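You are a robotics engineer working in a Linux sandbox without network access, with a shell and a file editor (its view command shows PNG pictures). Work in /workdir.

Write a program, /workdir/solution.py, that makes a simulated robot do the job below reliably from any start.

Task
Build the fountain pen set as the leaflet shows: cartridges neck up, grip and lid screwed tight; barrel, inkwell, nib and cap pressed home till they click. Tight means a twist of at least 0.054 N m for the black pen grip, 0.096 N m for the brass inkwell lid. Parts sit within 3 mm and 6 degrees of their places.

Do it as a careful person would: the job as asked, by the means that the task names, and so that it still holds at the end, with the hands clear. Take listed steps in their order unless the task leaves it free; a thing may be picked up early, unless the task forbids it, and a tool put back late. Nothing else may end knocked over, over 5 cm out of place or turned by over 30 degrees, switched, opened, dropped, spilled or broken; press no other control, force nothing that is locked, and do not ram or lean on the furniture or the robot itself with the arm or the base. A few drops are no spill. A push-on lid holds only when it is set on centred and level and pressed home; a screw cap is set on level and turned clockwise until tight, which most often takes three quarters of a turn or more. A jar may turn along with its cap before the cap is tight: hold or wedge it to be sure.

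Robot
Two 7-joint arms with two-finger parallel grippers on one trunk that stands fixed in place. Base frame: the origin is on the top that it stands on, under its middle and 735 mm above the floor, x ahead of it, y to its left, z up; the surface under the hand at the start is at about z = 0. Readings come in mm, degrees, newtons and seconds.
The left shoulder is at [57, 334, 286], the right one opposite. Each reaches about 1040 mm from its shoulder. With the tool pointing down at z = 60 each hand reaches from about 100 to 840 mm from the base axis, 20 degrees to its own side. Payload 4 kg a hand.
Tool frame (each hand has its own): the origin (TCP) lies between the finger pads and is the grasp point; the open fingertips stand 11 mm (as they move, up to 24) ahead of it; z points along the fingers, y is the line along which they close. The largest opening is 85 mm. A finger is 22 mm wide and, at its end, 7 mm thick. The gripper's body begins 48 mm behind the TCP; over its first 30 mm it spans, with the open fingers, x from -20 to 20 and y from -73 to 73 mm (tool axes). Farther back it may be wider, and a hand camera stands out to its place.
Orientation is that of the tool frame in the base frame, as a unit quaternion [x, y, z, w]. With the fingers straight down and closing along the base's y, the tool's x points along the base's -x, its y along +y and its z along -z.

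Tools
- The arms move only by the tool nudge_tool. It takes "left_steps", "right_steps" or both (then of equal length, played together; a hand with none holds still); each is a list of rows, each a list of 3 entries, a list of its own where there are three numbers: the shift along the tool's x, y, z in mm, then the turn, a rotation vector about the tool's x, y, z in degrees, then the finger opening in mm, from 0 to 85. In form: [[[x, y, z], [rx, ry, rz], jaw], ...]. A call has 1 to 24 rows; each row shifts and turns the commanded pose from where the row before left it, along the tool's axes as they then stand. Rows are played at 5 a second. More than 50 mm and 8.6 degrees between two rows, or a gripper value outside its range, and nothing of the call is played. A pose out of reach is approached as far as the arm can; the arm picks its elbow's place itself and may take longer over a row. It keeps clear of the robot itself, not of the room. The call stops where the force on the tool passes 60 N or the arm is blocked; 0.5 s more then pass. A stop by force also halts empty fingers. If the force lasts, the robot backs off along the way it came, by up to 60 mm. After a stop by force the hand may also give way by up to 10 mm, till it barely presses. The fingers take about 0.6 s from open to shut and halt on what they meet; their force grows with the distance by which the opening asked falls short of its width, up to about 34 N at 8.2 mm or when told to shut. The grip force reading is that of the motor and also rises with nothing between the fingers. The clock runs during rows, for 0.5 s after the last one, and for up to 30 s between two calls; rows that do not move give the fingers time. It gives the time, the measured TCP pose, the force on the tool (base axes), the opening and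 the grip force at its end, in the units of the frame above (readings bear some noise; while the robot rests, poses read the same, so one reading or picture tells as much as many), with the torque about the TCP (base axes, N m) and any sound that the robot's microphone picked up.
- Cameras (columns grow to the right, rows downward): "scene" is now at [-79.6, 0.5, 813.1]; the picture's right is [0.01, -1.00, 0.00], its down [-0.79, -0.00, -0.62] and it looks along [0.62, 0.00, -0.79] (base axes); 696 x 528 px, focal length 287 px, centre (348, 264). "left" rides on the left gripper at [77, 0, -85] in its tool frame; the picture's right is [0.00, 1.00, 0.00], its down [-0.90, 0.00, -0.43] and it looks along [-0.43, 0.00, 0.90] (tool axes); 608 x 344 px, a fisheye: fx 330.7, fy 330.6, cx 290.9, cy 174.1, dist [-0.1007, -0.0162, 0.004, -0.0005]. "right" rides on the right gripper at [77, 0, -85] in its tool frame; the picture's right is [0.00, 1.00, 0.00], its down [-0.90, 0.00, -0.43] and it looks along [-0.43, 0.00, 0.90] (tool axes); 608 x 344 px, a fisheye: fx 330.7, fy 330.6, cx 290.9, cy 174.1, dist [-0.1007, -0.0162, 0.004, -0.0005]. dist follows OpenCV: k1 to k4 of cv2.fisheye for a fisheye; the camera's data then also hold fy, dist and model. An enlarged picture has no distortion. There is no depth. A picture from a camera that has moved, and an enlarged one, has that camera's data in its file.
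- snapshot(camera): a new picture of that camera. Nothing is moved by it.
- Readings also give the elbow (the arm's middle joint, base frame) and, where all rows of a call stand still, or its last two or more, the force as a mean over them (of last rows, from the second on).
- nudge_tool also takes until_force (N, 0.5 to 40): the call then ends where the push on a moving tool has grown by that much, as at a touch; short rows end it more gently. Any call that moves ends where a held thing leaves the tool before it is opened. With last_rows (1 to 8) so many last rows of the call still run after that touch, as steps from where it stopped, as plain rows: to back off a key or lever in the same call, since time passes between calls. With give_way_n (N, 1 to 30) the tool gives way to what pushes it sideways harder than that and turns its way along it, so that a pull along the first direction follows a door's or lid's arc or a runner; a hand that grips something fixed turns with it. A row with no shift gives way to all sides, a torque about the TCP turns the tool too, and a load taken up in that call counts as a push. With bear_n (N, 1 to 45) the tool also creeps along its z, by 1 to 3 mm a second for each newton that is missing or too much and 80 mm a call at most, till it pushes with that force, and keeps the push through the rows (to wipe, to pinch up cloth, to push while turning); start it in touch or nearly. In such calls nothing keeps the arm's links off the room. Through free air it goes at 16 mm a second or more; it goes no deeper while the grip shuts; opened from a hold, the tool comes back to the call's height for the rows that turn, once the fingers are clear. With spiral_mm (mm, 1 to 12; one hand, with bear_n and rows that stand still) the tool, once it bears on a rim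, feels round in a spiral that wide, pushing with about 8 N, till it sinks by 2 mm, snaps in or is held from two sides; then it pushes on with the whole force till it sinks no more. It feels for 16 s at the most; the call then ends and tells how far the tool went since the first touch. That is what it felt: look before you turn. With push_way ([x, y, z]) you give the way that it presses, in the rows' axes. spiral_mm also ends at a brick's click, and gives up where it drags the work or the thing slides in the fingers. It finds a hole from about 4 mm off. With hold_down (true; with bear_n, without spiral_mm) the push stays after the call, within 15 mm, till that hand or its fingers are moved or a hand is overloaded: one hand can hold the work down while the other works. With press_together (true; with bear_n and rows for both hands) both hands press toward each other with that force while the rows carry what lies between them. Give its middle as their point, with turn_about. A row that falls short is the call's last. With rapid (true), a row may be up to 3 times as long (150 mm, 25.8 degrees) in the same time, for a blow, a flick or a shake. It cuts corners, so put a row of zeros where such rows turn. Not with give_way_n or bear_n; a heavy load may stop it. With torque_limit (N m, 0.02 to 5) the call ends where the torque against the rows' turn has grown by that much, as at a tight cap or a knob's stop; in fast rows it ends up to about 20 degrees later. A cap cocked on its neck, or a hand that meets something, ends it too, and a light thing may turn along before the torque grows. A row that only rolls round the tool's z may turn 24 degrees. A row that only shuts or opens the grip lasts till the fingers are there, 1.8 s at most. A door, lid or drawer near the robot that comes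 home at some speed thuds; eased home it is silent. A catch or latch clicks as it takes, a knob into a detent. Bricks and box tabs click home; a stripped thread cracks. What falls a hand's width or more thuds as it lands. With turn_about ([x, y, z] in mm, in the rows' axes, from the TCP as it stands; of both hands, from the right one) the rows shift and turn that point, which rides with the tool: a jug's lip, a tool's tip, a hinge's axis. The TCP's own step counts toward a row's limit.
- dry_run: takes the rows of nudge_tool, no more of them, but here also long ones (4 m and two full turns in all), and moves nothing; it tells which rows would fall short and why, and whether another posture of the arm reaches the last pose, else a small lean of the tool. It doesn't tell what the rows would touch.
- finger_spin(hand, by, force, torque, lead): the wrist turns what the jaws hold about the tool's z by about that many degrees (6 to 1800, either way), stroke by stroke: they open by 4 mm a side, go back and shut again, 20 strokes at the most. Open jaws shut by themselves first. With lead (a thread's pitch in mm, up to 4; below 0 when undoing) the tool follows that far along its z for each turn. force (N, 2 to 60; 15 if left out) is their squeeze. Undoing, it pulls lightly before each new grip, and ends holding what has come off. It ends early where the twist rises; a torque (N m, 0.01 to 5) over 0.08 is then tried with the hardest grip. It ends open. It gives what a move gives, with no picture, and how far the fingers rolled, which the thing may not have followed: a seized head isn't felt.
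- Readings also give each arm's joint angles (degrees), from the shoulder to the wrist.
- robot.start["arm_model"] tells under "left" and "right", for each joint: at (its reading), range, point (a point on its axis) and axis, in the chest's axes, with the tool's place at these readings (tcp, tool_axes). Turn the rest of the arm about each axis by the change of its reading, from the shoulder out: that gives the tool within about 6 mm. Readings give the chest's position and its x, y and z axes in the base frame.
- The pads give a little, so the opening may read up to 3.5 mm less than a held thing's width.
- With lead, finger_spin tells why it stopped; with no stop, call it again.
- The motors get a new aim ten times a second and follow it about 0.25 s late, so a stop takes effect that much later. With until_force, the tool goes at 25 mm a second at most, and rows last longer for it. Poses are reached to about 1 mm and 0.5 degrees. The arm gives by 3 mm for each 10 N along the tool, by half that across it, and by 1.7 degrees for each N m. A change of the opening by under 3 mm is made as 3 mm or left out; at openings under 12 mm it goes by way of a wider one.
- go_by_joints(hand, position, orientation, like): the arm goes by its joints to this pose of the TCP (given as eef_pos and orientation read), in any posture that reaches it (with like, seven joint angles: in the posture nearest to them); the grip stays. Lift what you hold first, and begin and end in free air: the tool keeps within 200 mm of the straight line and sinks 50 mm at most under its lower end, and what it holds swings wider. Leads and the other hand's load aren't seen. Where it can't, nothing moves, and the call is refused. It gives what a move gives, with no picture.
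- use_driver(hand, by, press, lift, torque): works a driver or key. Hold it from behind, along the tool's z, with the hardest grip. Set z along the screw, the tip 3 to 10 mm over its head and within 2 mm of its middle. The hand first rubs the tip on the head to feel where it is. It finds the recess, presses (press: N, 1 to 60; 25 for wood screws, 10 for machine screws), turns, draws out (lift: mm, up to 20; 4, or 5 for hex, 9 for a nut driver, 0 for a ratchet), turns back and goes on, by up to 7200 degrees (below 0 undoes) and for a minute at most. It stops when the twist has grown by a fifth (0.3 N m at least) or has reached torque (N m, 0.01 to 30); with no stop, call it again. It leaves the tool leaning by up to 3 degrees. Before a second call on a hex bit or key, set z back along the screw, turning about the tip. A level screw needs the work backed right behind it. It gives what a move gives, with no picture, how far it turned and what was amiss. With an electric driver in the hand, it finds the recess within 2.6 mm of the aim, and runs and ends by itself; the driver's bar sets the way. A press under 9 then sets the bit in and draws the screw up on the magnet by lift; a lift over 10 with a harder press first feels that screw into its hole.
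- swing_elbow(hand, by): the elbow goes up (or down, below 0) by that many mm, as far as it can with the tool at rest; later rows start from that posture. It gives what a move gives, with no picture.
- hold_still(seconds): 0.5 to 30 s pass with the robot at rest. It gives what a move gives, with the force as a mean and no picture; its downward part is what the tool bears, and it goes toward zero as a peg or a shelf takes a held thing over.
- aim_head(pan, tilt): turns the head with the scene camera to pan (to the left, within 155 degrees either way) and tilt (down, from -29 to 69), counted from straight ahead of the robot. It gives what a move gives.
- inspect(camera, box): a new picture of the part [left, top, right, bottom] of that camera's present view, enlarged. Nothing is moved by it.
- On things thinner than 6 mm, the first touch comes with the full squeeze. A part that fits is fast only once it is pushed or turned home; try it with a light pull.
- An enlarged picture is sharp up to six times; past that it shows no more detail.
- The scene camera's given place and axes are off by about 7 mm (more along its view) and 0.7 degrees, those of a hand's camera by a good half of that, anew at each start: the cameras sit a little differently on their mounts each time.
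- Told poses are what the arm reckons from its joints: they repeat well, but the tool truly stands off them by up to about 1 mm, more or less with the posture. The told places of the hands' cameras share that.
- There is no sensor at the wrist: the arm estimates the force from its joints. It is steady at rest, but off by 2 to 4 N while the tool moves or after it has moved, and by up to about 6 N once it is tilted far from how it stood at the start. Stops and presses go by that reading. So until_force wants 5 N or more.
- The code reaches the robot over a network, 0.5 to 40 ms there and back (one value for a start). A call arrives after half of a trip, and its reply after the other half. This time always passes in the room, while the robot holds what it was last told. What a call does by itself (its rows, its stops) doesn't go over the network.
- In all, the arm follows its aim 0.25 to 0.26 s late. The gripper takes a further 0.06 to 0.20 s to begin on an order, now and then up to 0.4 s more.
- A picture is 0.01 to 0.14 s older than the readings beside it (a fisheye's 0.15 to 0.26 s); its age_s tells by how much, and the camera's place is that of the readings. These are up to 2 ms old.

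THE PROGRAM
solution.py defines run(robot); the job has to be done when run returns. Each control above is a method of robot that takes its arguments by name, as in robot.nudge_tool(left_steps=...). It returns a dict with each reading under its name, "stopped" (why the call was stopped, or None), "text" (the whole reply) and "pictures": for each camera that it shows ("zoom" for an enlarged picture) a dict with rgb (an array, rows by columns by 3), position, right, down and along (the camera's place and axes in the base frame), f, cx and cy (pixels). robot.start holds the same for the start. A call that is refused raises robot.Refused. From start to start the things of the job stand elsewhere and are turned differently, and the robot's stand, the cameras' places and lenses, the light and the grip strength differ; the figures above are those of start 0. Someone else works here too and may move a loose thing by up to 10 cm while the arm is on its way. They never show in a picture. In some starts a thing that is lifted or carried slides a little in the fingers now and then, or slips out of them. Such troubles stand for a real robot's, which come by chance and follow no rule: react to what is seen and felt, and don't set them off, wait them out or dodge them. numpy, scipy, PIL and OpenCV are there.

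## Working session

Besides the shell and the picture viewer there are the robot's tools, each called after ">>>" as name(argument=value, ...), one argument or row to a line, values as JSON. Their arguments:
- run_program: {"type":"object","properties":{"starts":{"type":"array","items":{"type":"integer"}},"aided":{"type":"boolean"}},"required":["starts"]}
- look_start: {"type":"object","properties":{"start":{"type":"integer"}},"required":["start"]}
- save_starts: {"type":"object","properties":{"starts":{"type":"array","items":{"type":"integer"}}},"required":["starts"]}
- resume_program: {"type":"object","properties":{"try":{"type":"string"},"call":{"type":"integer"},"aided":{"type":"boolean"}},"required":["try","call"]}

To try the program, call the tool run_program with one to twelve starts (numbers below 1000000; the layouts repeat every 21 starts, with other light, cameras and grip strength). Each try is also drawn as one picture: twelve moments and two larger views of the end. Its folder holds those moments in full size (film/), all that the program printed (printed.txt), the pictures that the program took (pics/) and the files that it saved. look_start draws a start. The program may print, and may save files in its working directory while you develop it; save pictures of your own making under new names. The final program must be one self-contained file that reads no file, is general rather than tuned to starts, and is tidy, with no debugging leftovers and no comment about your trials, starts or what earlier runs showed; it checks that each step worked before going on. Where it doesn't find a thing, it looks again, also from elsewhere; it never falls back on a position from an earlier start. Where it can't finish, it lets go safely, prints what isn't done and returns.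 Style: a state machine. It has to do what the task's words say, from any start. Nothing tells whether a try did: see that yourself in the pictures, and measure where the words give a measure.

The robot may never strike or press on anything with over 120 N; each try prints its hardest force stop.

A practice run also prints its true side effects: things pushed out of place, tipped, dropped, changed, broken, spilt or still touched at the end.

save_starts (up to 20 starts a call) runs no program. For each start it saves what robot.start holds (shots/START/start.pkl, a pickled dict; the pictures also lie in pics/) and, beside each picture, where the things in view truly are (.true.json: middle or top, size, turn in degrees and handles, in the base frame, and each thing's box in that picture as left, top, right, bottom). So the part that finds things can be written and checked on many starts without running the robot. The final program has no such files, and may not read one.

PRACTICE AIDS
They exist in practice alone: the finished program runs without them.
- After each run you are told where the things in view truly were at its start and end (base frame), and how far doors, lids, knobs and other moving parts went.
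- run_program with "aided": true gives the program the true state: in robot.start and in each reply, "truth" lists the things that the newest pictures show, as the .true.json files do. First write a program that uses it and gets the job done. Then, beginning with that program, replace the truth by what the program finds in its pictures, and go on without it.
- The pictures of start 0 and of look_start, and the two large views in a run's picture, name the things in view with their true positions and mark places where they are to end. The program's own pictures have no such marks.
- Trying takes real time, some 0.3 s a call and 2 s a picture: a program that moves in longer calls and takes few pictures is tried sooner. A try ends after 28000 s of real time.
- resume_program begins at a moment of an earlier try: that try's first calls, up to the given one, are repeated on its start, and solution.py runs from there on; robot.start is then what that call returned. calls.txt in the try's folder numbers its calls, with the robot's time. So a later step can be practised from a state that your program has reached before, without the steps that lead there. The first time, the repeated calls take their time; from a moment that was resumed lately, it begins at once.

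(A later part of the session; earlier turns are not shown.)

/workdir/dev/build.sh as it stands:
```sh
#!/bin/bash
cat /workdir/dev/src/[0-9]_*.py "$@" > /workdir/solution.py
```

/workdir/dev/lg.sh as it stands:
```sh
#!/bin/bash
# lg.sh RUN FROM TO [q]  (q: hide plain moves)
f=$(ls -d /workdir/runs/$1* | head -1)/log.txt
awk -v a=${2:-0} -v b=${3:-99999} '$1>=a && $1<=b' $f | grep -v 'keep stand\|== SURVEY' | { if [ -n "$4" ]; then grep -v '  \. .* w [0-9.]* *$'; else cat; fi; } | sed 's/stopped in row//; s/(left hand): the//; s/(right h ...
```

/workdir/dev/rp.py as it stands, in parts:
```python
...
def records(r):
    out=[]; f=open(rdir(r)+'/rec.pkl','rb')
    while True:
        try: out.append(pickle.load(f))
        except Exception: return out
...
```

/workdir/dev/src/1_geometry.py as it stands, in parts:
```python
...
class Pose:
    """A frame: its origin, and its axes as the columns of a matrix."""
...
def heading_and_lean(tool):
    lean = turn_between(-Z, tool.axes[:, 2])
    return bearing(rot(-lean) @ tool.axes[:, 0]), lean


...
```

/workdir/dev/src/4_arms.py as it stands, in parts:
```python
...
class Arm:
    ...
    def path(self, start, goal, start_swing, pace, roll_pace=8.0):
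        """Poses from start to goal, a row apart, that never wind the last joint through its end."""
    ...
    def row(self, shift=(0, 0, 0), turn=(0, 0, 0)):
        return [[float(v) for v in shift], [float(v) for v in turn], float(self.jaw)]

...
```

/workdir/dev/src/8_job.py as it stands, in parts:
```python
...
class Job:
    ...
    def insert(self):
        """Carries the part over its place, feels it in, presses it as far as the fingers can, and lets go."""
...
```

```bash
cd /workdir && dev/lg.sh 033_start4 268 320 | cut -c1-220; echo ......; dev/lg.sh 033_start4 395 482 q | cut -c1-220
```

```text
 268 484 == PICK lid
 268 484 plan pick right at [ 409. -248.9 36. ] swing -14 lean 0 cost 1.1 open 48
 269 489 r 11 [ 408.7 -249.9 76.1] F [0.6 3.8 1. ] w 48.4 
 271 490 keep lid 0.81 [ 406.9 -250.5 9.1] err [ 0.9 -0.5 -0.4] tilt 0/0 yaw 0.0/57.0
 271 490 plan pick right at [ 406.9 -250.5 36. ] swing -13 lean 0 cost 0.8 open 48
 272 493 r 9 {'uf': 12.0} [ 406.4 -249.5 36. ] F [0. 2.4 0.3] w 48.4 
 273 495 r 3 [ 406.5 -249.6 36. ] F [0. 3.1 0.6] w 31.9 
 274 496 r 4 {'uf': 25} [ 406. -250.1 56.4] F [ 1.2 2.7 -0.1] w 31.9 
 275 497 r 2 [ 407.3 -249.8 76.1] F [ 1.2 1.8 -2. ] w 31.9 
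 275 497 == INSERT lid
 276 501 r 17 [180.2 77.2 105.3] F [0.6 3.4 0.9] w 31.6 
 278 502 in_hand lid 0.25 moved [-0.6 -0. -0. ] [-0.1 -1.1 -0. ] err [1.3 0.1 0.4] tilt 1/0 yaw 5.9/63.0 
 278 502 host off stand [-3.8 -0.3 -0. ] [0. 0. 0.]
 279 504 r 3 [179.1 76.8 92.6] F [1. 4.1 0.3] w 31.6 
 280 506 r 5 {'uf': 7.0} [179.1 76.8 88.7] F [ 0.3 3.5 -0.6] w 31.6 5 TOUCH 
 281 523 r 3 {'bear_n': 10, 'spiral_mm': 3} [179.9 76.5 86. ] F [1.6 5.2 4.9] w 31.6 ['heard: pop']
 281 523 feel_in True foot 50.1
 282 525 r 3 [179.8 76.6 86.1] F [ 1.3 3.2 -1.2] w 40.9 
 283 526 r 2 [179.5 73.6 108.4] F [-0.5 2.9 -0.2] w 40.9 
 283 526 == SCREW lid
 283 526 plan strokes 30.0 right at [183.7 77.7 80.9] swing -67 lean 0 cost 4.7 open 42
 284 526 r 1 [183.4 78. 111.9] F [1.2 0.5 0.3] w 40.9 
 286 528 host off stand [-2.4 -0.1 -0. ] [ 0.4 -0.9 -0.2]
 286 528 seated lid 0.37 None
 286 528 !! SETBACK the lid isn't on the stand
 286 528 == RECOVER lid
 287 530 r 3 [183.5 78. 111.8] F [1.1 0.5 0.4] w 40.9 
 288 532 r 4 {'uf': 25} [183.5 78. 156.8] F [ 0.3 0.6 -0.9] w 40.9 
 289 537 r 19 [ 330.3 -539. 299.4] F [ 0.9 3. -1.6] w 40.9 
 294 537 keep lid 0.53 [172. 76.4 78.1] err [-0.5 -1.3 12.1] tilt 90/0 yaw -6.1/64.0
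 294 537 survey cpu 6
 294 537 == SWEEP lid
 295 545 l 6 [370.4 350.4 280.1] F [-1.6 0.4 0.7] w 84.9 
 303 549 keep lid 0.49 [250.8 579.3 15.9] err [ 66.2 499.1 -50.1] tilt 90/0 yaw -150.5/64.0
 304 554 l 9 [374.3 50.4 280.3] F [0.3 2.1 0.5] w 84.9 
 312 558 keep lid 0.59 [112.2 81.4 0.1] err [-66.8 4.4 -59.4] tilt 0/0 yaw 0.0/64.0
 312 558 scan cpu 3
 312 558 == PICK lid
 312 558 plan pick right at [112.2 81.4 27. ] swing -83 lean 0 cost 1.4 open 48
 313 566 l 15 [330.5 541. 299.8] F [-3.2 -1.3 -0.4] w 84.9 
 314 568 . swing l 0 {'by': 88.10000000000002} [330.2 540.1 299.9] F [-0.5 -1.1 0.6] w 84.9 
 315 574 r 22 [115. 79.8 65.9] F [ 0.7 3. -0.7] w 47.7 
 316 575 r 1 [112.2 81.2 66.6] F [1.3 2.3 0.3] w 47.7 
 318 576 keep lid 0.02 [118. 88.8 0.1] err [-61. 11.8 -59.4] tilt 0/0 yaw 0.0/64.0
 318 576 !! SETBACK the lid is no longer where it was
 318 576 == RECOVER lid
 319 577 r 3 [111.9 81.6 66.7] F [1.5 1.6 0.3] w 47.7 
 320 579 r 4 {'uf': 25} [111.5 81.7 111.9] F [ 1.8 1.6 -1.2] w 47.7 
......
 395 678 keep lid 0.25 [116.3 81.5 15.9] err [-56.2 4.2 -50.1] tilt 90/0 yaw -2.1/64.0
 395 678 scan cpu 3
 395 678 !! SETBACK the lid is nowhere in sight, unless it is in its place
 395 678 == RECOVER lid
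 400 691 == SCREW lid
 400 691 plan strokes 30.0 left at [178.2 76.4 80.9] swing 57 lean 0 cost 4.9 open 42
 403 697 host off stand [-0.5 -0.3 0. ] [-1. -0.7 -0.5]
 403 697 seated lid 0.77 proud 3.7 err [-1.9 0.1 -1.8] tilt 1/0 yaw 6.0/64.0
 455 780 l 24 {'torque_limit': 0.22} [178.1 77.4 79.7] F [-0.9 -1.6 -1. ] w 31.6 24 torque grew by the amount asked; th 
 457 782 l 8 {'torque_limit': 0.22} [177.8 77.3 79.6] F [-0.6 -0.7 0.3] w 31.6 4 torque grew by the amount asked; the 
 459 783 l 7 {'torque_limit': 0.22} [177.9 77.5 79.6] F [-0.7 -0.4 -0.2] w 31.9 4 torque grew by the amount asked; the 
 462 787 == RESEAT lid
 465 793 host off stand [ 0.9 -0. 0.1] [-0.4 1.5 -0.6]
 465 793 seated lid 0.72 proud 0.7 err [ 2.8 -0. -0.7] tilt 1/0 yaw 5.4/66.0
 468 801 l 8 {'uf': 5} [179.1 75.7 65.6] F [ 0.3 -0.4 -2. ] w 41.9 5 TOUCH 
 470 803 feel_in True foot 13.0
 472 805 l 2 [178.9 76.1 57.9] F [-2.1 1.6 20.3] w 41.9 ['heard: snap']
 473 806 press True goal 59.1 idle -2.0
 475 808 == CHECK lid
 478 815 host off stand [-0.3 -0.2 -0. ] [1.3 0.7 0.4]
 478 815 seated lid 0.70 proud 0.1 err [-0.2 0.6 -0.4] tilt 1/0 yaw 6.4/66.0
 482 821 == PICK cartridge 2
 482 821 plan pick left at [ 236. -152.2 71.2] swing 70 lean 0 cost 1.2 open 23
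```

```bash
cd /workdir && dev/lg.sh 033_start5 233 279 | cut -c1-220; cat dev/seat_t.py
```

```text
 233 394 == PICK cap
 233 394 plan pick left at [427. 152.7 34.3] swing 50 lean 0 cost 5.2 open 32
 234 399 l 14 [426.4 153.2 75.6] F [-2.2 -2.3 -1.5] w 33.3 
 236 400 keep cap 0.69 [425.8 151.8 17.2] err [ 0.4 -0.2 0.2] tilt 90/90 yaw 24.2/114.0
 236 400 plan pick left at [426.7 152.2 34.3] swing 50 lean 0 cost 4.6 open 32
 237 404 l 9 {'uf': 12.0} [426.4 151.7 34.3] F [ 0. -2.3 0.8] w 33.3 
 238 406 l 3 [426.6 150.6 34.5] F [ 0. -2.6 0.7] w 16.7 
 239 407 l 4 {'uf': 25} [426.5 151.3 54.2] F [-1. -3.7 -1.2] w 16.3 
 240 408 l 2 [426.5 151.9 75. ] F [-2.1 -3.1 -0.9] w 16.3 
 240 408 == HAND_OVER cap
 240 408 plan pass [350. 0. 130.] right at [350. -44. 149.8] swing -58 lean 45 cost 4.3 open 32
 241 413 l 20 [350.2 0.2 130. ] F [-1.8 -3.9 -0.6] w 16.3 
 243 414 in_hand cap 0.64 moved [ 0.4 -0.2 0.1] [0. 0.8 0. ] err [-0.3 0.7 0.4] tilt 44/45 yaw -89.0/-34.0 seen yaw -87.6
 243 414 plan pass [350.4 0.3 129.5] right at [350.7 -43.6 150.1] swing -59 lean 44 cost 4.3 open 32
 244 418 r 14 [349.8 -77.9 185.1] F [2.3 1.2 2.4] w 33.3 
 246 420 offered cap 0.57 moved [ 1. 1.1 -0.1] [43.3 -1.2 -0.7] err [-1.1 -0.3 0.9] tilt 45/45 yaw -89.1/-34.0
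 246 420 plan pass [350.4 0.3 129.5] right at [350.1 -44.8 150.4] swing -14 lean 45 cost 3.5 open 32
 247 423 r 6 [351.1 -79. 183.9] F [3.4 2.5 2.8] w 33.3 
 249 424 offered cap 0.60 moved [ 0.1 -0.7 -0.7] [-1.4 0. 0. ] err [-0.4 0.2 1.5] tilt 45/45 yaw -89.2/-34.0
 249 424 plan pass [350.4 0.3 129.5] right at [350.8 -44.4 151. ] swing -16 lean 45 cost 3.2 open 32
 250 427 r 10 {'uf': 12.0} [351.4 -44.5 150.8] F [3.2 1.1 1.1] w 33.3 
 251 428 r 3 [351.4 -44.6 150.7] F [2.7 0.7 1.4] w 16.7 
 252 430 l 3 [350.1 0.3 129.9] F [-1.9 -3.8 -0.7] w 32.3 
 253 431 l 4 [349.9 42.5 171.7] F [-0.9 -1.7 -1.3] w 32.3 
 254 435 l 17 [328.3 540.4 299.8] F [-2.2 -4. 0.3] w 32.3 
 255 437 . swing l 0 {'by': 97.79999999999995} [328.7 539.9 299.9] F [-2.2 -2.8 2. ] w 32.3 
 255 437 == INSERT cap
 256 440 r 8 [289.5 105.5 216.3] F [ 0.4 -0.4 2.8] w 16.7 
 258 441 in_hand cap 0.52 moved [-0.9 0. -0. ] [ 0.2 -1.2 -3.9] err [-0.6 1.1 1.8] tilt 1/0 yaw -45.1/-46.0 seen yaw -45.1
 258 441 host off stand [-1.2 0. -0. ] [ 0.4 -1.3 -0.4]
 259 443 r 1 [290.7 104.1 214.5] F [0.1 1.1 1.5] w 16.7 
 261 444 in_hand cap 0.53 moved [-0. -0. -0.] [ 0.1 -0.2 -0.4] err [-1. 1. 1.2] tilt 0/1 yaw -48.3/-49.0 seen yaw -47.9
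 261 444 host off stand [-0.6 0.1 -0. ] [ 0.2 -1.5 0.5]
 262 447 r 3 [290.5 105.1 201.8] F [1.7 0.5 2.6] w 16.7 
 263 452 r 24 {'uf': 7.0} [289.8 104.2 154.7] F [1.4 0.7 3.2] w 16.3 
 264 453 r 2 {'uf': 7.0} [289.6 104.2 154.7] F [0.7 0.9 2.9] w 16.3 2 TOUCH 
 264 453 feel_in True foot 99.6
 265 454 r 2 [290. 104.6 154.6] F [1.4 0. 8.1] w 16.3 
 266 455 r 2 [290.3 105.1 154.7] F [ 1.6 -0.2 12.4] w 16.3 
 267 456 r 2 [290.6 105.5 154.6] F [ 1. 0.1 17.1] w 16.3 
 268 457 r 2 [291. 106.1 154.3] F [ 0.7 -0.5 20.3] w 16.3 
 269 458 r 2 [290.9 106.1 153. ] F [ 1.4 -4.3 26.7] w 16.3 ['heard: snap']
 270 458 r 1 [290.8 105.8 153. ] F [ 2.4 -1.5 14.7] w 16.3 
 270 458 press True goal 152.1 idle 1.2
 271 460 r 3 [290.8 106.3 153.1] F [1.4 1.9 3.3] w 24.5 
 272 462 r 4 [289.5 104.1 194.5] F [0.2 1. 0.7] w 24.5 
 272 462 == CHECK cap
 273 463 r 2 [289.8 105.5 200. ] F [0.8 1.4 2.2] w 30.3 
 275 464 host off stand [-2. -1.2 -0. ] [0. 0. 0.]
 275 464 seated cap 0.64 proud 0.2 err [-1.8 1.5 0.2] tilt 1/1 yaw -48.9/-43.0
 276 470 r 19 [ 334.9 -539.7 300.2] F [0.6 0.5 3.5] w 30.3 
 277 471 r 1 [ 329.5 -541. 299.8] F [2. 0.5 2. ] w 30.3 
 279 471 == PICK inkwell
 279 471 plan pick right at [ 475.4 -146.6 46.5] swing 71 lean 8 cost 2.6 open 58
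from rp import *
ims=[]
def T(name,pose):
    k=name.split()[0]; c=[o for o in G.truth if o['name'].split()[-1]==k]; m=middle_of(kind_of(name).shape,pose); return min(c,key=lambda o:np.linalg.norm(m-o['centre']))
G.log=open('/dev/null','w'); rows={}
for r in sys.argv[1:]:
    R=records(r)
    for m in [x for x in R if x[0]=='mark' and x[2]=='Eyes.seated']:
        j,fk,f=setup(r,m,R); st=f.args[1]; b=j.world.stand@j.world.built[st.part]; was=j.world.built[st.part].origin[2]
        try: p=f()
        except Setback as e: p=None
        o=T(st.part,b); tz=o['foot_top_z'][0]-9
        rows.setdefault((st.part[:9]+('1' if st.part[-1]=='1' else ''),tz>st.home+2),[]).append('%s'%('NONE' if p is None else '%.1f(%.2f)'%(j.world.built[st.part].origin[2]-tz,G.score)))
        if os.environ.get('SHOW') and os.environ['SHOW'] in st.part:
            d=fk.shots[-1]; a=f.args[0]; pic=Picture(d,a.tool@j.eyes.mounts[a.name],j.eyes.tones[a.name]); sh=kind_of(st.part).shape; q=p or b
            ims.append(draw(d,pic.screened(j.world.things([st.part]),q.origin,100),[(sh,q)],300))
for k,v in rows.items(): print(k,*v)
if ims:
    ims+=[ims[0]*0]*(-len(ims)%5); cv2.imwrite('/tmp/a.png',np.vstack([np.hstack(ims[i:i+5]) for i in range(0,len(ims),5)])[...,::-1])
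```

```bash
cd /workdir && cat dev/rp.py && cat > dev/tr.py <<'E'
from rp import *
r,a,b=sys.argv[1],int(sys.argv[2]),int(sys.argv[3]); names=sys.argv[4:]
for x in records(r):
    if x[0]=='call' and a<=x[1]<=b and x[4].get('truth'):
        print(x[1],x[2],*['%s %s y%s t%s |'%(o['name'].split()[-1],o['centre'],o['yaw'],o['tilt']) for o in x[4]['truth'] if o['name'].split()[-1] in names])
E
cd dev && python tr.py 033_start5 195 278 cap barrel stand grip | cut -c1-220 | awk 'NR%1==0' | head -70
```

```text
"""offline replay helpers"""
from lib import *
import os,json
exec(compile(open('/workdir/dev/dbg.py').read(),'/workdir/dev/dbg.py','exec'))
class Stop(Exception): pass
def rdir(r): return sorted(glob.glob('/workdir/runs/%s*'%r))[0] if not str(r).startswith('/') else r
def records(r):
    out=[]; f=open(rdir(r)+'/rec.pkl','rb')
    while True:
        try: out.append(pickle.load(f))
        except Exception: return out
class Fake:
    class Refused(Exception): pass
    def __init__(s,r,recs,n):
        s.dir=rdir(r); s.calls={x[1]:x for x in recs if x[0]=='call'}; s.n=n; k=n
        while k not in s.calls or 'left_eef_pos' not in s.calls[k][4]: k=k-1 if k>0 else 0
        s.start=dict(s.calls[k][4],pictures={}); s.shots=[]
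        for k in sorted(s.calls):
            if k<=n and s.calls[k][4].get('truth'): G.truth=s.calls[k][4]['truth']
    def __getattr__(s,c):
        def f(**a):
            s.n+=1
            if s.n not in s.calls or s.calls[s.n][2]!=c: raise Stop('%d: wanted %s'%(s.n,c))
            r=dict(s.calls[s.n][4]); r['pictures']={k:dict(v,rgb=cv2.imread('%s/pics/%03d_%s.png'%(s.dir,picno(s.dir,s.calls,s.n),k))[...,::-1].copy()) for k,v in r['pictures'].items()}
            s.shots+=list(r['pictures'].values()); return r
        return f
def picno(d,calls,n):
    nums=sorted({int(os.path.basename(f)[:-4].split('_')[0]) for f in glob.glob(d+'/pics/*.png')}-{0}); have=[k for k in sorted(calls) if k and calls[k][4].get('pictures')]
    return nums[len(nums)-len(have)+have.index(n)]
def marks(r,name=None): return [x for x in records(r) if x[0]=='mark' and (name is None or x[2].endswith('.'+name))]
def setup(r,m,recs=None):
    fk=Fake(r,recs or records(r),m[1]); G.n=m[1]; G.job=j=Job(fk); restore(j,m[4])
    dec=lambda a:{'arm':lambda:j.arms[a[1]=='right'],'step':lambda:next(s for s in STEPS if s.part==a[1]),'hold':lambda:j.hold,'pose':lambda:Pose(*a[1]),'plain':lambda:a[1],'other':lambda:None}[a[0]]()
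    c,n=m[2].split('.'); return j,fk,functools.partial(getattr(j if c=='Job' else j.eyes,n),*map(dec,m[3]))
def replay(r,name,n):
    m=[x for x in marks(r,name) if x[1]>=n][0]; j,fk,f=setup(r,m)
    try: res=f()
    except (Stop,Setback) as e: res=e
    return j,fk,res
def resume(r,name,n,extra=''):
    m=[x for x in marks(r) if x[2]=='Job.'+name and x[1]>=n][0]
    open('/tmp/res.py','w').write('G.resume=%r\n%s\n'%(base64.b64encode(pickle.dumps((name,m[4]))),extra))
    os.system('/workdir/dev/build.sh /workdir/dev/dbg.py /tmp/res.py'); print('resume at call',m[1])
if __name__=='__main__':
    if sys.argv[1]=='resume': resume(sys.argv[2],sys.argv[3],int(sys.argv[4]),*sys.argv[5:])
    else: print(replay(sys.argv[1],sys.argv[2],int(sys.argv[3]))[2])
195 nudge_tool stand [291.0, 103.0, 33.0] y-49.0 t0 | barrel [291.0, 104.0, 66.0] y-49.0 t0 | grip [291.0, 104.0, 112.0] y-103.0 t0 | cap [450.0, 163.0, 17.0] y114.0 t90 |
196 nudge_tool stand [291.0, 103.0, 33.0] y-49.0 t0 | barrel [291.0, 104.0, 66.0] y-49.0 t0 | grip [291.0, 104.0, 112.0] y-103.0 t0 | cap [450.0, 163.0, 17.0] y114.0 t90 |
197 nudge_tool stand [291.0, 103.0, 33.0] y-49.0 t0 | barrel [291.0, 104.0, 66.0] y-49.0 t0 | grip [291.0, 104.0, 112.0] y-103.0 t0 | cap [450.0, 163.0, 17.0] y114.0 t90 |
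198 hold_still stand [291.0, 103.0, 33.0] y-49.0 t0 | barrel [291.0, 104.0, 66.0] y-49.0 t0 | grip [291.0, 104.0, 112.0] y-103.0 t0 | cap [450.0, 163.0, 17.0] y114.0 t90 |
199 inspect stand [291.0, 103.0, 33.0] y-49.0 t0 | barrel [291.0, 104.0, 66.0] y-49.0 t0 | grip [291.0, 104.0, 112.0] y-103.0 t0 | cap [450.0, 163.0, 17.0] y114.0 t90 |
200 hold_still stand [291.0, 103.0, 33.0] y-49.0 t0 | barrel [291.0, 104.0, 66.0] y-49.0 t0 | grip [291.0, 104.0, 112.0] y-103.0 t0 | cap [450.0, 163.0, 17.0] y114.0 t90 |
201 inspect stand [291.0, 103.0, 33.0] y-49.0 t0 | barrel [291.0, 104.0, 66.0] y-49.0 t0 | grip [291.0, 104.0, 112.0] y-103.0 t0 | cap [450.0, 163.0, 17.0] y114.0 t90 |
202 nudge_tool stand [291.0, 103.0, 33.0] y-49.0 t0 | barrel [291.0, 104.0, 66.0] y-49.0 t0 | grip [291.0, 104.0, 112.0] y-103.0 t0 | cap [450.0, 163.0, 17.0] y114.0 t90 |
203 hold_still stand [291.0, 103.0, 33.0] y-49.0 t0 | barrel [291.0, 104.0, 66.0] y-49.0 t0 | grip [291.0, 104.0, 112.0] y-103.0 t0 | cap [450.0, 163.0, 17.0] y114.0 t90 |
204 inspect stand [291.0, 103.0, 33.0] y-49.0 t0 | barrel [291.0, 104.0, 66.0] y-49.0 t0 | grip [291.0, 104.0, 112.0] y-103.0 t0 | cap [450.0, 163.0, 17.0] y114.0 t90 |
205 nudge_tool stand [291.0, 103.0, 33.0] y-49.0 t0 | barrel [291.0, 104.0, 66.0] y-49.0 t0 | grip [291.0, 104.0, 112.0] y-103.0 t0 | cap [450.0, 163.0, 17.0] y114.0 t90 |
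206 inspect stand [291.0, 103.0, 33.0] y-49.0 t0 | barrel [291.0, 104.0, 66.0] y-49.0 t0 | grip [291.0, 104.0, 112.0] y-103.0 t0 | cap [450.0, 163.0, 17.0] y114.0 t90 |
207 inspect stand [291.0, 103.0, 33.0] y-49.0 t0 | barrel [291.0, 104.0, 66.0] y-49.0 t0 | grip [291.0, 104.0, 112.0] y-103.0 t0 | cap [450.0, 163.0, 17.0] y114.0 t90 |
208 nudge_tool stand [291.0, 103.0, 33.0] y-49.0 t0 | barrel [291.0, 104.0, 66.0] y-49.0 t0 | grip [291.0, 104.0, 112.0] y-103.0 t0 | cap [450.0, 163.0, 17.0] y114.0 t90 |
209 hold_still stand [291.0, 103.0, 33.0] y-49.0 t0 | barrel [291.0, 104.0, 66.0] y-49.0 t0 | grip [291.0, 104.0, 112.0] y-103.0 t0 | cap [450.0, 163.0, 17.0] y114.0 t90 |
210 inspect stand [291.0, 103.0, 33.0] y-49.0 t0 | barrel [291.0, 104.0, 66.0] y-49.0 t0 | grip [291.0, 104.0, 112.0] y-103.0 t0 | cap [450.0, 163.0, 17.0] y114.0 t90 |
211 nudge_tool stand [291.0, 103.0, 33.0] y-49.0 t0 | barrel [291.0, 104.0, 66.0] y-49.0 t0 | grip [291.0, 104.0, 112.0] y-103.0 t0 | cap [450.0, 163.0, 17.0] y114.0 t90 |
212 nudge_tool stand [291.0, 103.0, 33.0] y-49.0 t0 | barrel [291.0, 104.0, 66.0] y-49.0 t0 | grip [291.0, 104.0, 112.0] y-103.0 t0 | cap [450.0, 163.0, 17.0] y114.0 t90 |
213 nudge_tool stand [291.0, 103.0, 33.0] y-49.0 t0 | barrel [291.0, 104.0, 66.0] y-49.0 t0 | grip [291.0, 104.0, 112.0] y-103.0 t0 | cap [450.0, 163.0, 17.0] y114.0 t90 |
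214 nudge_tool stand [291.0, 103.0, 33.0] y-49.0 t0 | barrel [291.0, 104.0, 66.0] y-49.0 t0 | grip [291.0, 104.0, 112.0] y-103.0 t0 | cap [450.0, 163.0, 17.0] y114.0 t90 |
215 nudge_tool stand [291.0, 103.0, 33.0] y-49.0 t0 | barrel [291.0, 104.0, 66.0] y-49.0 t0 | grip [291.0, 104.0, 112.0] y-103.0 t0 | cap [450.0, 163.0, 17.0] y114.0 t90 |
216 hold_still stand [291.0, 103.0, 33.0] y-49.0 t0 | barrel [291.0, 104.0, 66.0] y-49.0 t0 | grip [291.0, 104.0, 112.0] y-103.0 t0 | cap [450.0, 163.0, 17.0] y114.0 t90 |
217 inspect stand [291.0, 103.0, 33.0] y-49.0 t0 | barrel [291.0, 104.0, 66.0] y-49.0 t0 | grip [291.0, 104.0, 112.0] y-103.0 t0 | cap [450.0, 163.0, 17.0] y114.0 t90 |
218 nudge_tool stand [291.0, 103.0, 33.0] y-49.0 t0 | barrel [291.0, 104.0, 66.0] y-49.0 t0 | grip [291.0, 104.0, 112.0] y-103.0 t0 | cap [450.0, 163.0, 17.0] y114.0 t90 |
219 nudge_tool stand [291.0, 103.0, 33.0] y-49.0 t0 | barrel [291.0, 104.0, 66.0] y-49.0 t1 | grip [290.0, 104.0, 112.0] y-103.0 t1 | cap [450.0, 163.0, 17.0] y114.0 t90 |
220 nudge_tool stand [291.0, 103.0, 33.0] y-49.0 t0 | barrel [291.0, 104.0, 66.0] y-49.0 t1 | grip [290.0, 104.0, 112.0] y-103.0 t1 | cap [450.0, 163.0, 17.0] y114.0 t90 |
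221 nudge_tool stand [291.0, 103.0, 33.0] y-49.0 t0 | barrel [291.0, 104.0, 66.0] y-49.0 t1 | grip [290.0, 105.0, 111.0] y-103.0 t1 | cap [450.0, 163.0, 17.0] y114.0 t90 |
222 nudge_tool stand [291.0, 103.0, 33.0] y-49.0 t0 | barrel [291.0, 104.0, 66.0] y-49.0 t2 | grip [291.0, 105.0, 111.0] y-103.0 t2 | cap [450.0, 163.0, 17.0] y114.0 t90 |
223 nudge_tool stand [291.0, 103.0, 33.0] y-49.0 t0 | barrel [291.0, 104.0, 66.0] y-49.0 t1 | grip [290.0, 105.0, 111.0] y-103.0 t1 | cap [450.0, 163.0, 17.0] y114.0 t90 |
224 nudge_tool stand [291.0, 103.0, 33.0] y-49.0 t0 | barrel [291.0, 104.0, 66.0] y-49.0 t1 | grip [290.0, 105.0, 111.0] y-103.0 t1 | cap [450.0, 163.0, 17.0] y114.0 t90 |
225 nudge_tool stand [291.0, 103.0, 33.0] y-49.0 t0 | barrel [291.0, 104.0, 66.0] y-49.0 t1 | grip [290.0, 105.0, 111.0] y-103.0 t1 | cap [450.0, 163.0, 17.0] y114.0 t90 |
226 nudge_tool stand [291.0, 103.0, 33.0] y-49.0 t0 | barrel [291.0, 104.0, 66.0] y-49.0 t1 | grip [290.0, 105.0, 111.0] y-103.0 t1 | cap [450.0, 163.0, 17.0] y114.0 t90 |
227 hold_still stand [291.0, 103.0, 33.0] y-49.0 t0 | barrel [291.0, 104.0, 66.0] y-49.0 t1 | grip [290.0, 105.0, 111.0] y-103.0 t1 | cap [450.0, 163.0, 17.0] y114.0 t90 |
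228 inspect stand [291.0, 103.0, 33.0] y-49.0 t0 | barrel [291.0, 104.0, 66.0] y-49.0 t1 | grip [290.0, 105.0, 111.0] y-103.0 t1 | cap [450.0, 163.0, 17.0] y114.0 t90 |
229 nudge_tool stand [291.0, 103.0, 33.0] y-49.0 t0 | barrel [291.0, 104.0, 66.0] y-49.0 t1 | grip [290.0, 105.0, 111.0] y-103.0 t1 | cap [450.0, 163.0, 17.0] y114.0 t90 |
230 nudge_tool stand [291.0, 103.0, 33.0] y-49.0 t0 | barrel [291.0, 104.0, 66.0] y-49.0 t1 | grip [290.0, 105.0, 111.0] y-103.0 t1 | cap [450.0, 163.0, 17.0] y114.0 t90 |
231 swing_elbow stand [291.0, 103.0, 33.0] y-49.0 t0 | barrel [291.0, 104.0, 66.0] y-49.0 t1 | grip [290.0, 105.0, 111.0] y-103.0 t1 | cap [450.0, 163.0, 17.0] y114.0 t90 |
232 inspect stand [291.0, 103.0, 33.0] y-49.0 t0 | barrel [291.0, 104.0, 66.0] y-49.0 t1 | grip [290.0, 105.0, 111.0] y-103.0 t1 | cap [450.0, 163.0, 17.0] y114.0 t90 |
233 inspect stand [291.0, 103.0, 33.0] y-49.0 t0 | barrel [291.0, 104.0, 66.0] y-49.0 t1 | grip [290.0, 105.0, 111.0] y-103.0 t1 | cap [450.0, 163.0, 17.0] y114.0 t90 |
234 nudge_tool stand [291.0, 103.0, 33.0] y-49.0 t0 | barrel [291.0, 104.0, 66.0] y-49.0 t1 | grip [290.0, 105.0, 111.0] y-103.0 t1 | cap [450.0, 163.0, 17.0] y114.0 t90 |
235 hold_still stand [291.0, 103.0, 33.0] y-49.0 t0 | barrel [291.0, 104.0, 66.0] y-49.0 t1 | grip [290.0, 105.0, 111.0] y-103.0 t1 | cap [450.0, 163.0, 17.0] y114.0 t90 |
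236 inspect stand [291.0, 103.0, 33.0] y-49.0 t0 | barrel [291.0, 104.0, 66.0] y-49.0 t1 | grip [290.0, 105.0, 111.0] y-103.0 t1 | cap [450.0, 163.0, 17.0] y114.0 t90 |
237 nudge_tool stand [291.0, 103.0, 33.0] y-49.0 t0 | barrel [291.0, 104.0, 66.0] y-49.0 t1 | grip [290.0, 105.0, 111.0] y-103.0 t1 | cap [450.0, 163.0, 17.0] y114.0 t90 |
238 nudge_tool stand [291.0, 103.0, 33.0] y-49.0 t0 | barrel [291.0, 104.0, 66.0] y-49.0 t1 | grip [290.0, 105.0, 111.0] y-103.0 t1 | cap [450.0, 162.0, 17.0] y115.0 t90 |
239 nudge_tool stand [291.0, 103.0, 33.0] y-49.0 t0 | barrel [291.0, 104.0, 66.0] y-49.0 t1 | grip [290.0, 105.0, 111.0] y-103.0 t1 | cap [450.0, 163.0, 36.0] y115.0 t90 |
240 nudge_tool stand [291.0, 103.0, 33.0] y-49.0 t0 | barrel [291.0, 104.0, 66.0] y-49.0 t1 | grip [290.0, 105.0, 111.0] y-103.0 t1 | cap [450.0, 164.0, 57.0] y115.0 t90 |
241 nudge_tool stand [291.0, 103.0, 33.0] y-49.0 t0 | barrel [291.0, 104.0, 66.0] y-49.0 t1 | grip [290.0, 105.0, 111.0] y-103.0 t1 | cap [351.0, -31.0, 136.0] y-34.0 t45 |
242 hold_still stand [291.0, 103.0, 33.0] y-49.0 t0 | barrel [291.0, 104.0, 66.0] y-49.0 t1 | grip [290.0, 105.0, 111.0] y-103.0 t1 | cap [351.0, -31.0, 136.0] y-34.0 t45 |
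243 inspect stand [291.0, 103.0, 33.0] y-49.0 t0 | barrel [291.0, 104.0, 66.0] y-49.0 t1 | grip [290.0, 105.0, 111.0] y-103.0 t1 | cap [351.0, -31.0, 136.0] y-34.0 t45 |
244 nudge_tool stand [291.0, 103.0, 33.0] y-49.0 t0 | barrel [291.0, 104.0, 66.0] y-49.0 t1 | grip [290.0, 105.0, 111.0] y-103.0 t1 | cap [351.0, -31.0, 136.0] y-34.0 t45 |
245 hold_still stand [291.0, 103.0, 33.0] y-49.0 t0 | barrel [291.0, 104.0, 66.0] y-49.0 t1 | grip [290.0, 105.0, 111.0] y-103.0 t1 | cap [351.0, -31.0, 136.0] y-34.0 t45 |
246 inspect stand [291.0, 103.0, 33.0] y-49.0 t0 | barrel [291.0, 104.0, 66.0] y-49.0 t1 | grip [290.0, 105.0, 111.0] y-103.0 t1 | cap [351.0, -31.0, 136.0] y-34.0 t45 |
247 nudge_tool stand [291.0, 103.0, 33.0] y-49.0 t0 | barrel [291.0, 104.0, 66.0] y-49.0 t1 | grip [290.0, 105.0, 111.0] y-103.0 t1 | cap [351.0, -31.0, 136.0] y-34.0 t45 |
248 hold_still stand [291.0, 103.0, 33.0] y-49.0 t0 | barrel [291.0, 104.0, 66.0] y-49.0 t1 | grip [290.0, 105.0, 111.0] y-103.0 t1 | cap [351.0, -31.0, 136.0] y-34.0 t45 |
249 inspect stand [291.0, 103.0, 33.0] y-49.0 t0 | barrel [291.0, 104.0, 66.0] y-49.0 t1 | grip [290.0, 105.0, 111.0] y-103.0 t1 | cap [351.0, -31.0, 136.0] y-34.0 t45 |
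250 nudge_tool stand [291.0, 103.0, 33.0] y-49.0 t0 | barrel [291.0, 104.0, 66.0] y-49.0 t1 | grip [290.0, 105.0, 111.0] y-103.0 t1 | cap [351.0, -31.0, 136.0] y-34.0 t45 |
251 nudge_tool stand [291.0, 103.0, 33.0] y-49.0 t0 | barrel [291.0, 104.0, 66.0] y-49.0 t1 | grip [290.0, 105.0, 111.0] y-103.0 t1 | cap [351.0, -31.0, 136.0] y-35.0 t44 |
252 nudge_tool stand [291.0, 103.0, 33.0] y-49.0 t0 | barrel [291.0, 104.0, 66.0] y-49.0 t1 | grip [290.0, 105.0, 111.0] y-103.0 t1 | cap [351.0, -31.0, 136.0] y-35.0 t44 |
253 nudge_tool stand [291.0, 103.0, 33.0] y-49.0 t0 | barrel [291.0, 104.0, 66.0] y-49.0 t1 | grip [290.0, 105.0, 111.0] y-103.0 t1 | cap [351.0, -31.0, 136.0] y-35.0 t44 |
254 nudge_tool stand [291.0, 103.0, 33.0] y-49.0 t0 | barrel [291.0, 104.0, 66.0] y-49.0 t1 | grip [290.0, 105.0, 111.0] y-103.0 t1 | cap [351.0, -31.0, 136.0] y-35.0 t45 |
255 swing_elbow stand [291.0, 103.0, 33.0] y-49.0 t0 | barrel [291.0, 104.0, 66.0] y-49.0 t1 | grip [290.0, 105.0, 111.0] y-103.0 t1 | cap [351.0, -31.0, 136.0] y-35.0 t45 |
256 nudge_tool stand [291.0, 103.0, 33.0] y-49.0 t0 | barrel [291.0, 104.0, 66.0] y-49.0 t1 | grip [290.0, 105.0, 111.0] y-103.0 t1 | cap [289.0, 105.0, 196.0] y-46.0 t0 |
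257 hold_still stand [291.0, 103.0, 33.0] y-49.0 t0 | barrel [291.0, 104.0, 66.0] y-49.0 t1 | grip [290.0, 105.0, 111.0] y-103.0 t1 | cap [288.0, 105.0, 195.0] y-46.0 t0 |
258 inspect stand [291.0, 103.0, 33.0] y-49.0 t0 | barrel [291.0, 104.0, 66.0] y-49.0 t1 | grip [290.0, 105.0, 111.0] y-103.0 t1 | cap [288.0, 105.0, 195.0] y-46.0 t0 |
259 nudge_tool stand [291.0, 103.0, 33.0] y-49.0 t0 | barrel [291.0, 104.0, 66.0] y-49.0 t1 | grip [290.0, 105.0, 111.0] y-103.0 t1 | cap [291.0, 104.0, 194.0] y-49.0 t1 |
260 hold_still stand [291.0, 103.0, 33.0] y-49.0 t0 | barrel [291.0, 104.0, 66.0] y-49.0 t1 | grip [290.0, 105.0, 111.0] y-103.0 t1 | cap [291.0, 104.0, 195.0] y-49.0 t1 |
261 inspect stand [291.0, 103.0, 33.0] y-49.0 t0 | barrel [291.0, 104.0, 66.0] y-49.0 t1 | grip [290.0, 105.0, 111.0] y-103.0 t1 | cap [291.0, 104.0, 195.0] y-49.0 t1 |
262 nudge_tool stand [291.0, 103.0, 33.0] y-49.0 t0 | barrel [291.0, 104.0, 66.0] y-49.0 t1 | grip [290.0, 105.0, 111.0] y-103.0 t1 | cap [290.0, 105.0, 181.0] y-50.0 t1 |
263 nudge_tool stand [291.0, 103.0, 33.0] y-49.0 t0 | barrel [290.0, 104.0, 66.0] y-49.0 t2 | grip [289.0, 104.0, 112.0] y-103.0 t2 | cap [289.0, 104.0, 134.0] y-43.0 t2 |
264 nudge_tool stand [291.0, 103.0, 33.0] y-49.0 t0 | barrel [290.0, 104.0, 66.0] y-49.0 t2 | grip [289.0, 104.0, 112.0] y-103.0 t2 | cap [289.0, 104.0, 134.0] y-43.0 t2 |
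```

```bash
cd /workdir/dev && cat > tr.py <<'E'
from rp import *
r,a,b=sys.argv[1],int(sys.argv[2]),int(sys.argv[3]); names=sys.argv[4:]; last={}
for x in records(r):
    if x[0]=='call' and a<=x[1]<=b and x[4].get('truth'):
        out=[]
        for o in x[4]['truth']:
            k=o['name'].split()[-1]
            if k in names:
                s='%s %s y%s t%s |'%(k,[int(v) for v in o['centre']],o['yaw'],o['tilt'])
                key=(k,round(o['centre'][0]/40),round(o['centre'][1]/30)) if k=='cartridge' else k
                if last.get(key)!=s: out.append(s); last[key]=s
        if out: print(x[1],x[2][:5],*out)
E
cat > /tmp/c.py <<'E'
import sys; sys.path.insert(0,'/workdir/dev')
from rp import *
for r in sorted(glob.glob('/workdir/runs/0[23]*')):
    if not os.path.exists(r+'/rec.pkl'): continue
    R=records(r); ms=[x for x in R if x[0]=='mark' and x[2]=='Job.insert' and x[4]['steps'][0]=='cap']
    if not ms: continue
    n=ms[-1][1]; hand=ms[-1][4]['hold'][0]; row=[]; last=None
    for x in R:
        if x[0]=='call' and n<x[1]<n+22 and x[4].get('truth') and hand+'_orientation' in x[4]:
            T={o['name'].split()[-1]:o for o in x[4]['truth']}
            if 'cap' not in T: continue
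            h=heading_and_lean(Pose((0,0,0),Rotation.from_quat(x[4][hand+'_orientation']).as_matrix()))[0]
            s='z%d y%d h%.0f'%(T['cap']['centre'][2],T['cap']['yaw'],h)
            if s!=last and x[4][hand+'_gripper_width']<18: row.append(s)
            last=s
            g={k:T[k]['yaw'] for k in ('stand','barrel','grip','nib') if k in T}
            if 'nib' in g: nib=g['nib']
    print(os.path.basename(r),g,'nib',nib,'|'.join(row))
E
python /tmp/c.py
```

```text
026_start0 {'stand': -93.0, 'barrel': -90.0, 'grip': -102.0, 'nib': -94.0} nib -94.0 z194 y-93 h-48|z194 y-93 h-49|z195 y-96 h-52|z182 y-96 h-52|z137 y-96 h-51|z135 y-96 h-52|z134 y-96 h-52|z133 y-96 h-52
032_start1 {'stand': -77.0, 'barrel': -139.0, 'grip': -119.0, 'nib': -77.0} nib -77.0 z193 y-7 h-57|z195 y-73 h-122|z183 y-73 h-122|z135 y-73 h-122|z134 y-73 h-122|z133 y-74 h-122
032_start7 {'stand': -89.0, 'barrel': -91.0, 'grip': -117.0, 'nib': -89.0} nib -89.0 z193 y-3 h-48|z195 y-104 h-134|z184 y-104 h-135|z137 y-104 h-135|z134 y-104 h-135|z133 y-104 h-135
033_start4 {'stand': 6.0, 'barrel': -175.0, 'grip': -141.0, 'nib': 5.0} nib 5.0 z197 y7 h21|z195 y4 h17|z196 y4 h17|z196 y9 h22|z196 y4 h17|z183 y4 h17|z136 y4 h17|z134 y4 h17|z133 y4 h17
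033_start5 {'stand': -49.0, 'barrel': -49.0, 'grip': -102.0, 'nib': -48.0} nib -48.0 z196 y-46 h-4|z195 y-46 h-4|z194 y-49 h-7|z195 y-49 h-7|z181 y-50 h-8|z134 y-43 h-8|z133 y-43 h-8
033_start9 {'stand': -90.0, 'barrel': -91.0, 'grip': 157.0, 'nib': -90.0} nib -90.0 z194 y-91 h-60|z182 y-90 h-59|z138 y-90 h-59|z134 y-90 h-59|z133 y-90 h-59
```

```bash
cd /workdir/dev && sed -i "s/s='z%d y%d h%.0f'%(T\['cap'\]\['centre'\]\[2\],T\['cap'\]\['yaw'\],h)/s='rel%.0f w%.1f'%(wrap(T['cap']['yaw']-h),x[4][hand+'_gripper_width'])/" /tmp/c.py && python /tmp/c.py | cut -d'}' -f2; grep -n "CAP\b\|CLIP" src/2_shapes.py; sed -n '/^def rod/,/^$/p;/^def prism/,/^$/p' src/2_shapes.py
```

```text
 nib -94.0 rel-45 w16.7|rel-44 w16.7|rel-45 w16.7|rel-44 w16.7
 nib -77.0 rel50 w17.3|rel49 w17.3|rel48 w17.3
 nib -89.0 rel45 w16.7|rel30 w16.0|rel31 w16.0
 nib 5.0 rel-14 w16.7|rel-13 w16.7
 nib -48.0 rel-42 w16.7|rel-35 w16.3
 nib -90.0 rel-31 w16.0
163:CAP = Shape(1.0, mouth(0, circle(6.6)), rod("brass", (1, 4.9), 8.25), rod("peach", (0, 52.1), 8.1),
165:CLIP = Shape(0.6, Solid("brass", (14.5, 48), oblong(0.45, 1.3, (9.5, 0))))
def rod(material, heights, radius, top_radius=None, at=(0, 0)):
    return Solid(material, heights, circle(radius, at), circle(top_radius or radius, at))
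```

```bash
cd /workdir/dev && cat src/2_shapes.py | sed -n '1,208p'
```

```text
# ------------------------------------------------------------------ shapes

BOARD_TOP = 9.0


class Solid:
    """A convex body between two outlines, given counter-clockwise, at two heights."""

    def __init__(self, material, heights, foot, top=None):
        self.material, self.smooth = material, len(foot) > 8
        self.foot, self.top = (np.column_stack([outline, np.full(len(foot), z)])
                               for outline, z in zip((foot, foot if top is None else top), heights))
        self.sides = unit(np.cross(np.roll(self.foot, -1, 0) - self.foot, self.top - self.foot))
        self.normals = np.vstack([self.sides, -Z, Z])
        self.offsets = np.r_[(self.sides * self.foot).sum(1), -heights[0], heights[1]]

    @property
    def corners(self):
        return np.vstack([self.foot, self.top])

    def hides(self, points, eye):
        depth = self.offsets - 0.1 - points @ self.normals.T
        rate = (eye - points) @ self.normals.T + 1e-9
        enter = np.where(rate < 0, depth / rate, 0).max(1)
        leave = np.where(rate > 0, depth / rate, 1).min(1)
        return enter < leave

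    def edges(self, eye, spacing):
        """Points on the rims and on those sides that show as lines, with the lines' directions."""
        facing = ((eye - self.foot) * self.sides).sum(1) > 0
        shown = facing != np.roll(facing, 1) if self.smooth else facing | np.roll(facing, 1)
        starts = np.vstack([self.foot, self.top, self.foot[shown]])
        spans = np.vstack([np.roll(self.foot, -1, 0), np.roll(self.top, -1, 0), self.top[shown]]) - starts
        ends = np.r_[0, np.cumsum(np.linalg.norm(spans, axis=1))]
        line, share = np.divmod(np.interp(np.arange(spacing / 2, ends[-1], spacing), ends, np.arange(len(ends))), 1)
        line = line.astype(int)
        return starts[line] + share[:, None] * spans[line], unit(spans[line])

    def skin(self, spacing):
        """Points spread over the whole surface."""
        count = len(self.foot)
        around = np.r_[0, np.cumsum(np.linalg.norm(np.roll(self.foot, -1, 0) - self.foot, axis=1))]
        along = np.arange(spacing / 2, around[-1], spacing)
        foot, top = (np.column_stack([np.interp(along, around, ring[np.arange(count + 1) % count, k]) for k in range(3)])
                     for ring in (self.foot, self.top))
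        levels = round((top[0, 2] - foot[0, 2]) / spacing + 0.3)
        points = [foot + (k + 0.5) / levels * (top - foot) for k in range(levels)]
        for ring in (self.foot, self.top):
            low, high = ring.min(0), ring.max(0)
            cells = np.maximum(np.round((high - low) / spacing), 1)
            grid = low + (np.indices(cells.astype(int)).reshape(3, -1).T + 0.5) * (high - low) / cells
            points.append(grid[(grid @ self.normals.T < self.offsets + 1e-6).all(1)])
        return np.vstack(points)


def circle(radius, at=(0, 0), corners=36, first=0.0):
    angles = np.radians(first + np.arange(corners) * 360 / corners)
    return radius * np.column_stack([np.cos(angles), np.sin(angles)]) + at


def hexagon(flats):
    return circle(flats / np.sqrt(3), corners=6, first=30)


def oblong(half_x, half_y, at=(0, 0)):
    return vec((1, 1), (-1, 1), (-1, -1), (1, -1)) * (half_x, half_y) + at


def rod(material, heights, radius, top_radius=None, at=(0, 0)):
    return Solid(material, heights, circle(radius, at), circle(top_radius or radius, at))


def mouth(height, outline, material="hole"):
    """The opening of a hole, as a thin patch on the face that it is sunk in."""
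    return Solid(material, (height - 0.15, height + 0.15), outline)


class Shape:
    """A thing made of solids, with its foot at z = 0; `grain` is the spacing of its sample points."""

    def __init__(self, grain, *solids):
        self.grain, self.solids = grain, solids
        self.corners = np.vstack([solid.corners for solid in solids])
        self.length = float(np.round(self.corners[:, 2].max()))
        self.span = np.ptp(self.corners, axis=0).max()
        skins = [solid.skin(2 * grain) for solid in solids]
        self.skin = np.vstack(skins)
        self.materials = np.repeat([solid.material for solid in solids], [len(skin) for skin in skins])

    def hides(self, points, eye):
        middle = self.length / 2 * Z
        rays = unit(eye - points)
        near = np.linalg.norm(np.cross(middle - points, rays), axis=1) < np.linalg.norm(self.corners - middle, axis=1).max()
        hidden = np.zeros(len(points), bool)
        if near.any():
            hidden[near] = np.any([solid.hides(points[near], eye) for solid in self.solids], 0)
        return hidden

    def edges(self, eye):
        points, directions = map(np.vstack, zip(*(solid.edges(eye, self.grain) for solid in self.solids)))
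        shown = ~self.hides(points, eye)
        return points[shown], directions[shown]


class Group:
    """Shapes that keep their poses to one another."""

    def __init__(self, members):
        self.members = list(members)
        self.corners = np.vstack([pose.place(shape.corners) for shape, pose in self.members])
        self.length, self.span = self.corners[:, 2].max(), np.ptp(self.corners, axis=0).max()
        self.skin = np.vstack([pose.place(shape.skin) for shape, pose in self.members])
        self.materials = np.concatenate([shape.materials for shape, _ in self.members])

    def hides(self, points, eye):
        return np.any([shape.hides(pose.local(points), pose.local(eye)) for shape, pose in self.members], 0)

    def edges(self, eye):
        lines = [(pose, *shape.edges(pose.local(eye))) for shape, pose in self.members]
        points = np.vstack([pose.place(points) for pose, points, _ in lines])
        shown = ~self.hides(points, eye)
        return points[shown], np.vstack([directions @ pose.axes.T for pose, _, directions in lines])[shown]


class Rims:
    """The edges of a shape that run across its axis; they alone tell where it is along that axis."""

    def __init__(self, shape):
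        self.shape, self.length = shape, shape.length

    def edges(self, eye):
        points, directions = self.shape.edges(eye)
        across = np.abs(directions[:, 2]) < 0.1
        return points[across], directions[across]


class Wire:
    """Lines that always show and black spots between them, each with its mirror image in y."""

    length = 0.0

    def __init__(self, lines, spots):
        ends = np.vstack([vec(*lines), vec(*lines) * (1, -1, 1)])
        self.points = np.vstack([np.linspace(a, b, 12) for a, b in ends])
        self.directions = np.repeat(unit(ends[:, 1] - ends[:, 0]), 12, 0)
        self.skin = np.vstack([spots, vec(*spots) * (1, -1, 1)])
        self.materials = np.full(len(self.skin), "hole")

    def hides(self, points, eye):
        return np.zeros(len(points), bool)

    def edges(self, eye):
        return self.points, self.directions


BARREL = Shape(1.2, Solid("peach", (0, 70), hexagon(15)), mouth(70, circle(5.5)))
CARTRIDGE = Shape(0.8, rod("blue", (0, 63.5), 3.68), rod("pale", (63.5, 69), 3.68, 2.3), rod("pale", (69, 73), 2.3))
GRIP = Shape(0.7, mouth(0, circle(3.9)), rod("black", (0, 6.9), 4.95), rod("brass", (6.9, 12), 7.2),
             rod("black", (12, 31), 5.8), rod("black", (31, 35), 5.8, 5.1), mouth(35, circle(3.3)))
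NIB = Shape(0.5, rod("black", (0, 10), 3.0), rod("brass", (10, 17), 4.2), rod("black", (17, 29), 2.4, 1.0, (0, 0.4)),
            Solid("brass", (17, 23.3), oblong(2.4, 0.25, (0, -0.9)), oblong(3.2, 0.25, (0, -0.9))),
            Solid("brass", (23.3, 33.6), oblong(3.2, 0.25, (0, -0.9)), oblong(0.1, 0.25, (0, -0.9))))
CAP = Shape(1.0, mouth(0, circle(6.6)), rod("brass", (1, 4.9), 8.25), rod("peach", (0, 52.1), 8.1),
            rod("peach", (52.1, 53.6), 8.1, 6.6))
CLIP = Shape(0.6, Solid("brass", (14.5, 48), oblong(0.45, 1.3, (9.5, 0))))
INKWELL = Shape(1.5, Solid("blue", (0, 31), oblong(21, 21)), rod("brass", (31, 40), 13), mouth(40, circle(8.9)))
LID = Shape(1.2, mouth(0, circle(13.5), "brass"), rod("brass", (0, 11.1), 16), rod("brass", (11.1, 13), 15.1, 0.1))
STAND = Shape(2.0, Solid("green", (0, 21), oblong(92, 42)), mouth(21, oblong(22, 22, (-58, 0)), "green"),
              rod("brass", (21, 24), 16), rod("brass", (24, 48), 12), mouth(48, hexagon(15.3)),
              *(rod("brass", (21, 42), 6, at=(58, y)) for y in (-17.8, 17.8)),
              *(mouth(42, circle(4.2, (58, y))) for y in (-17.8, 17.8)))
BOARD = Shape(8.0, Solid("cream", (-BOARD_TOP, 0), oblong(380, 150)))
PEN_RACK = Shape(2.5, Solid("wood", (0, 14), oblong(80, 20)), mouth(14, circle(6)))
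CARTRIDGE_RACK = Shape(2.5, Solid("wood", (0, 14), oblong(70, 20)))
PEG = Shape(1.0, rod("wood", (0, 11.5), 5.1))
LEAFLET = Shape(8.0, Solid("cream", (0, 265), oblong(210, 96), oblong(210, 1)))

OPEN_HAND = Wire(lines=[((9.4, 43.65, 9.82), (9.4, 48.65, 9.82)), ((7, 42.65, 11), (-7, 42.65, 11)),
                        ((-10.9, 42.65, 6), (-10.9, 42.65, -24)), ((-10.9, 42.95, -26.3), (-10.9, 44.95, -26.3)),
                        ((10.9, 44.65, -26.3), (10.9, 47.15, -26.3)), ((10.9, 44.23, 6), (10.9, 44.23, -22)),
                        ((10.9, 49.32, 7), (10.9, 49.32, -12)), ((10.68, 8.4, -48.76), (10.68, 14.7, -48.76)),
                        ((10.68, 1.56, -50.45), (10.68, 7.04, -48.97)), ((10.68, 15.26, -49.3), (10.68, 15.26, -51.3))],
                 spots=[(x, 42.65, z) for x in (-8, 0, 8) for z in (-22, -8, 7)])


def fingertip(opening):
    """How far the fingertips stand ahead of the TCP."""
    return float(np.interp(opening, [0, 20, 32, 40, 50, 60, 72, 85], [24.2, 24.1, 23.4, 22.5, 21, 18.8, 15.5, 11]))


def hand_boxes(opening):
    """The hand as boxes in the tool frame, each as its spans in x, y and z; the fingers come first."""
    inner, tip = opening / 2, fingertip(opening)
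    finger = [((-11, 11), (inner, inner + 6.7), (tip - 37.4, tip)),
              ((-7.5, 7.5), (inner + 6.7, inner + 13), (-20, tip - 6)),
              ((-14, 14), (inner + 5, inner + 34), (-40, tip - 42))]
    mirrored = [(xs, (-ys[1], -ys[0]), zs) for xs, ys, zs in finger]
    return finger + mirrored + [
        ((-20, 20), (-74, 74), (-80, -44)), ((-20, 20), (-42, 42), (-140, -80)), ((-30, 30), (-31, 31), (-140, -80)),
        ((-38, 38), (-20, 20), (-140, -80)), ((-55, -30), (-15, 15), (-120, -84)), ((37, 99), (-14, 14), (-122, -83)),
        ((-47, 80), (-47, 47), (-200, -140))]


def finger_shapes(opening):
    return Shape(20.0, *(Solid("black", zs, oblong(np.ptp(xs) / 2, np.ptp(ys) / 2, (np.mean(xs), np.mean(ys))))
                         for xs, ys, zs in hand_boxes(opening)[:6]))
```

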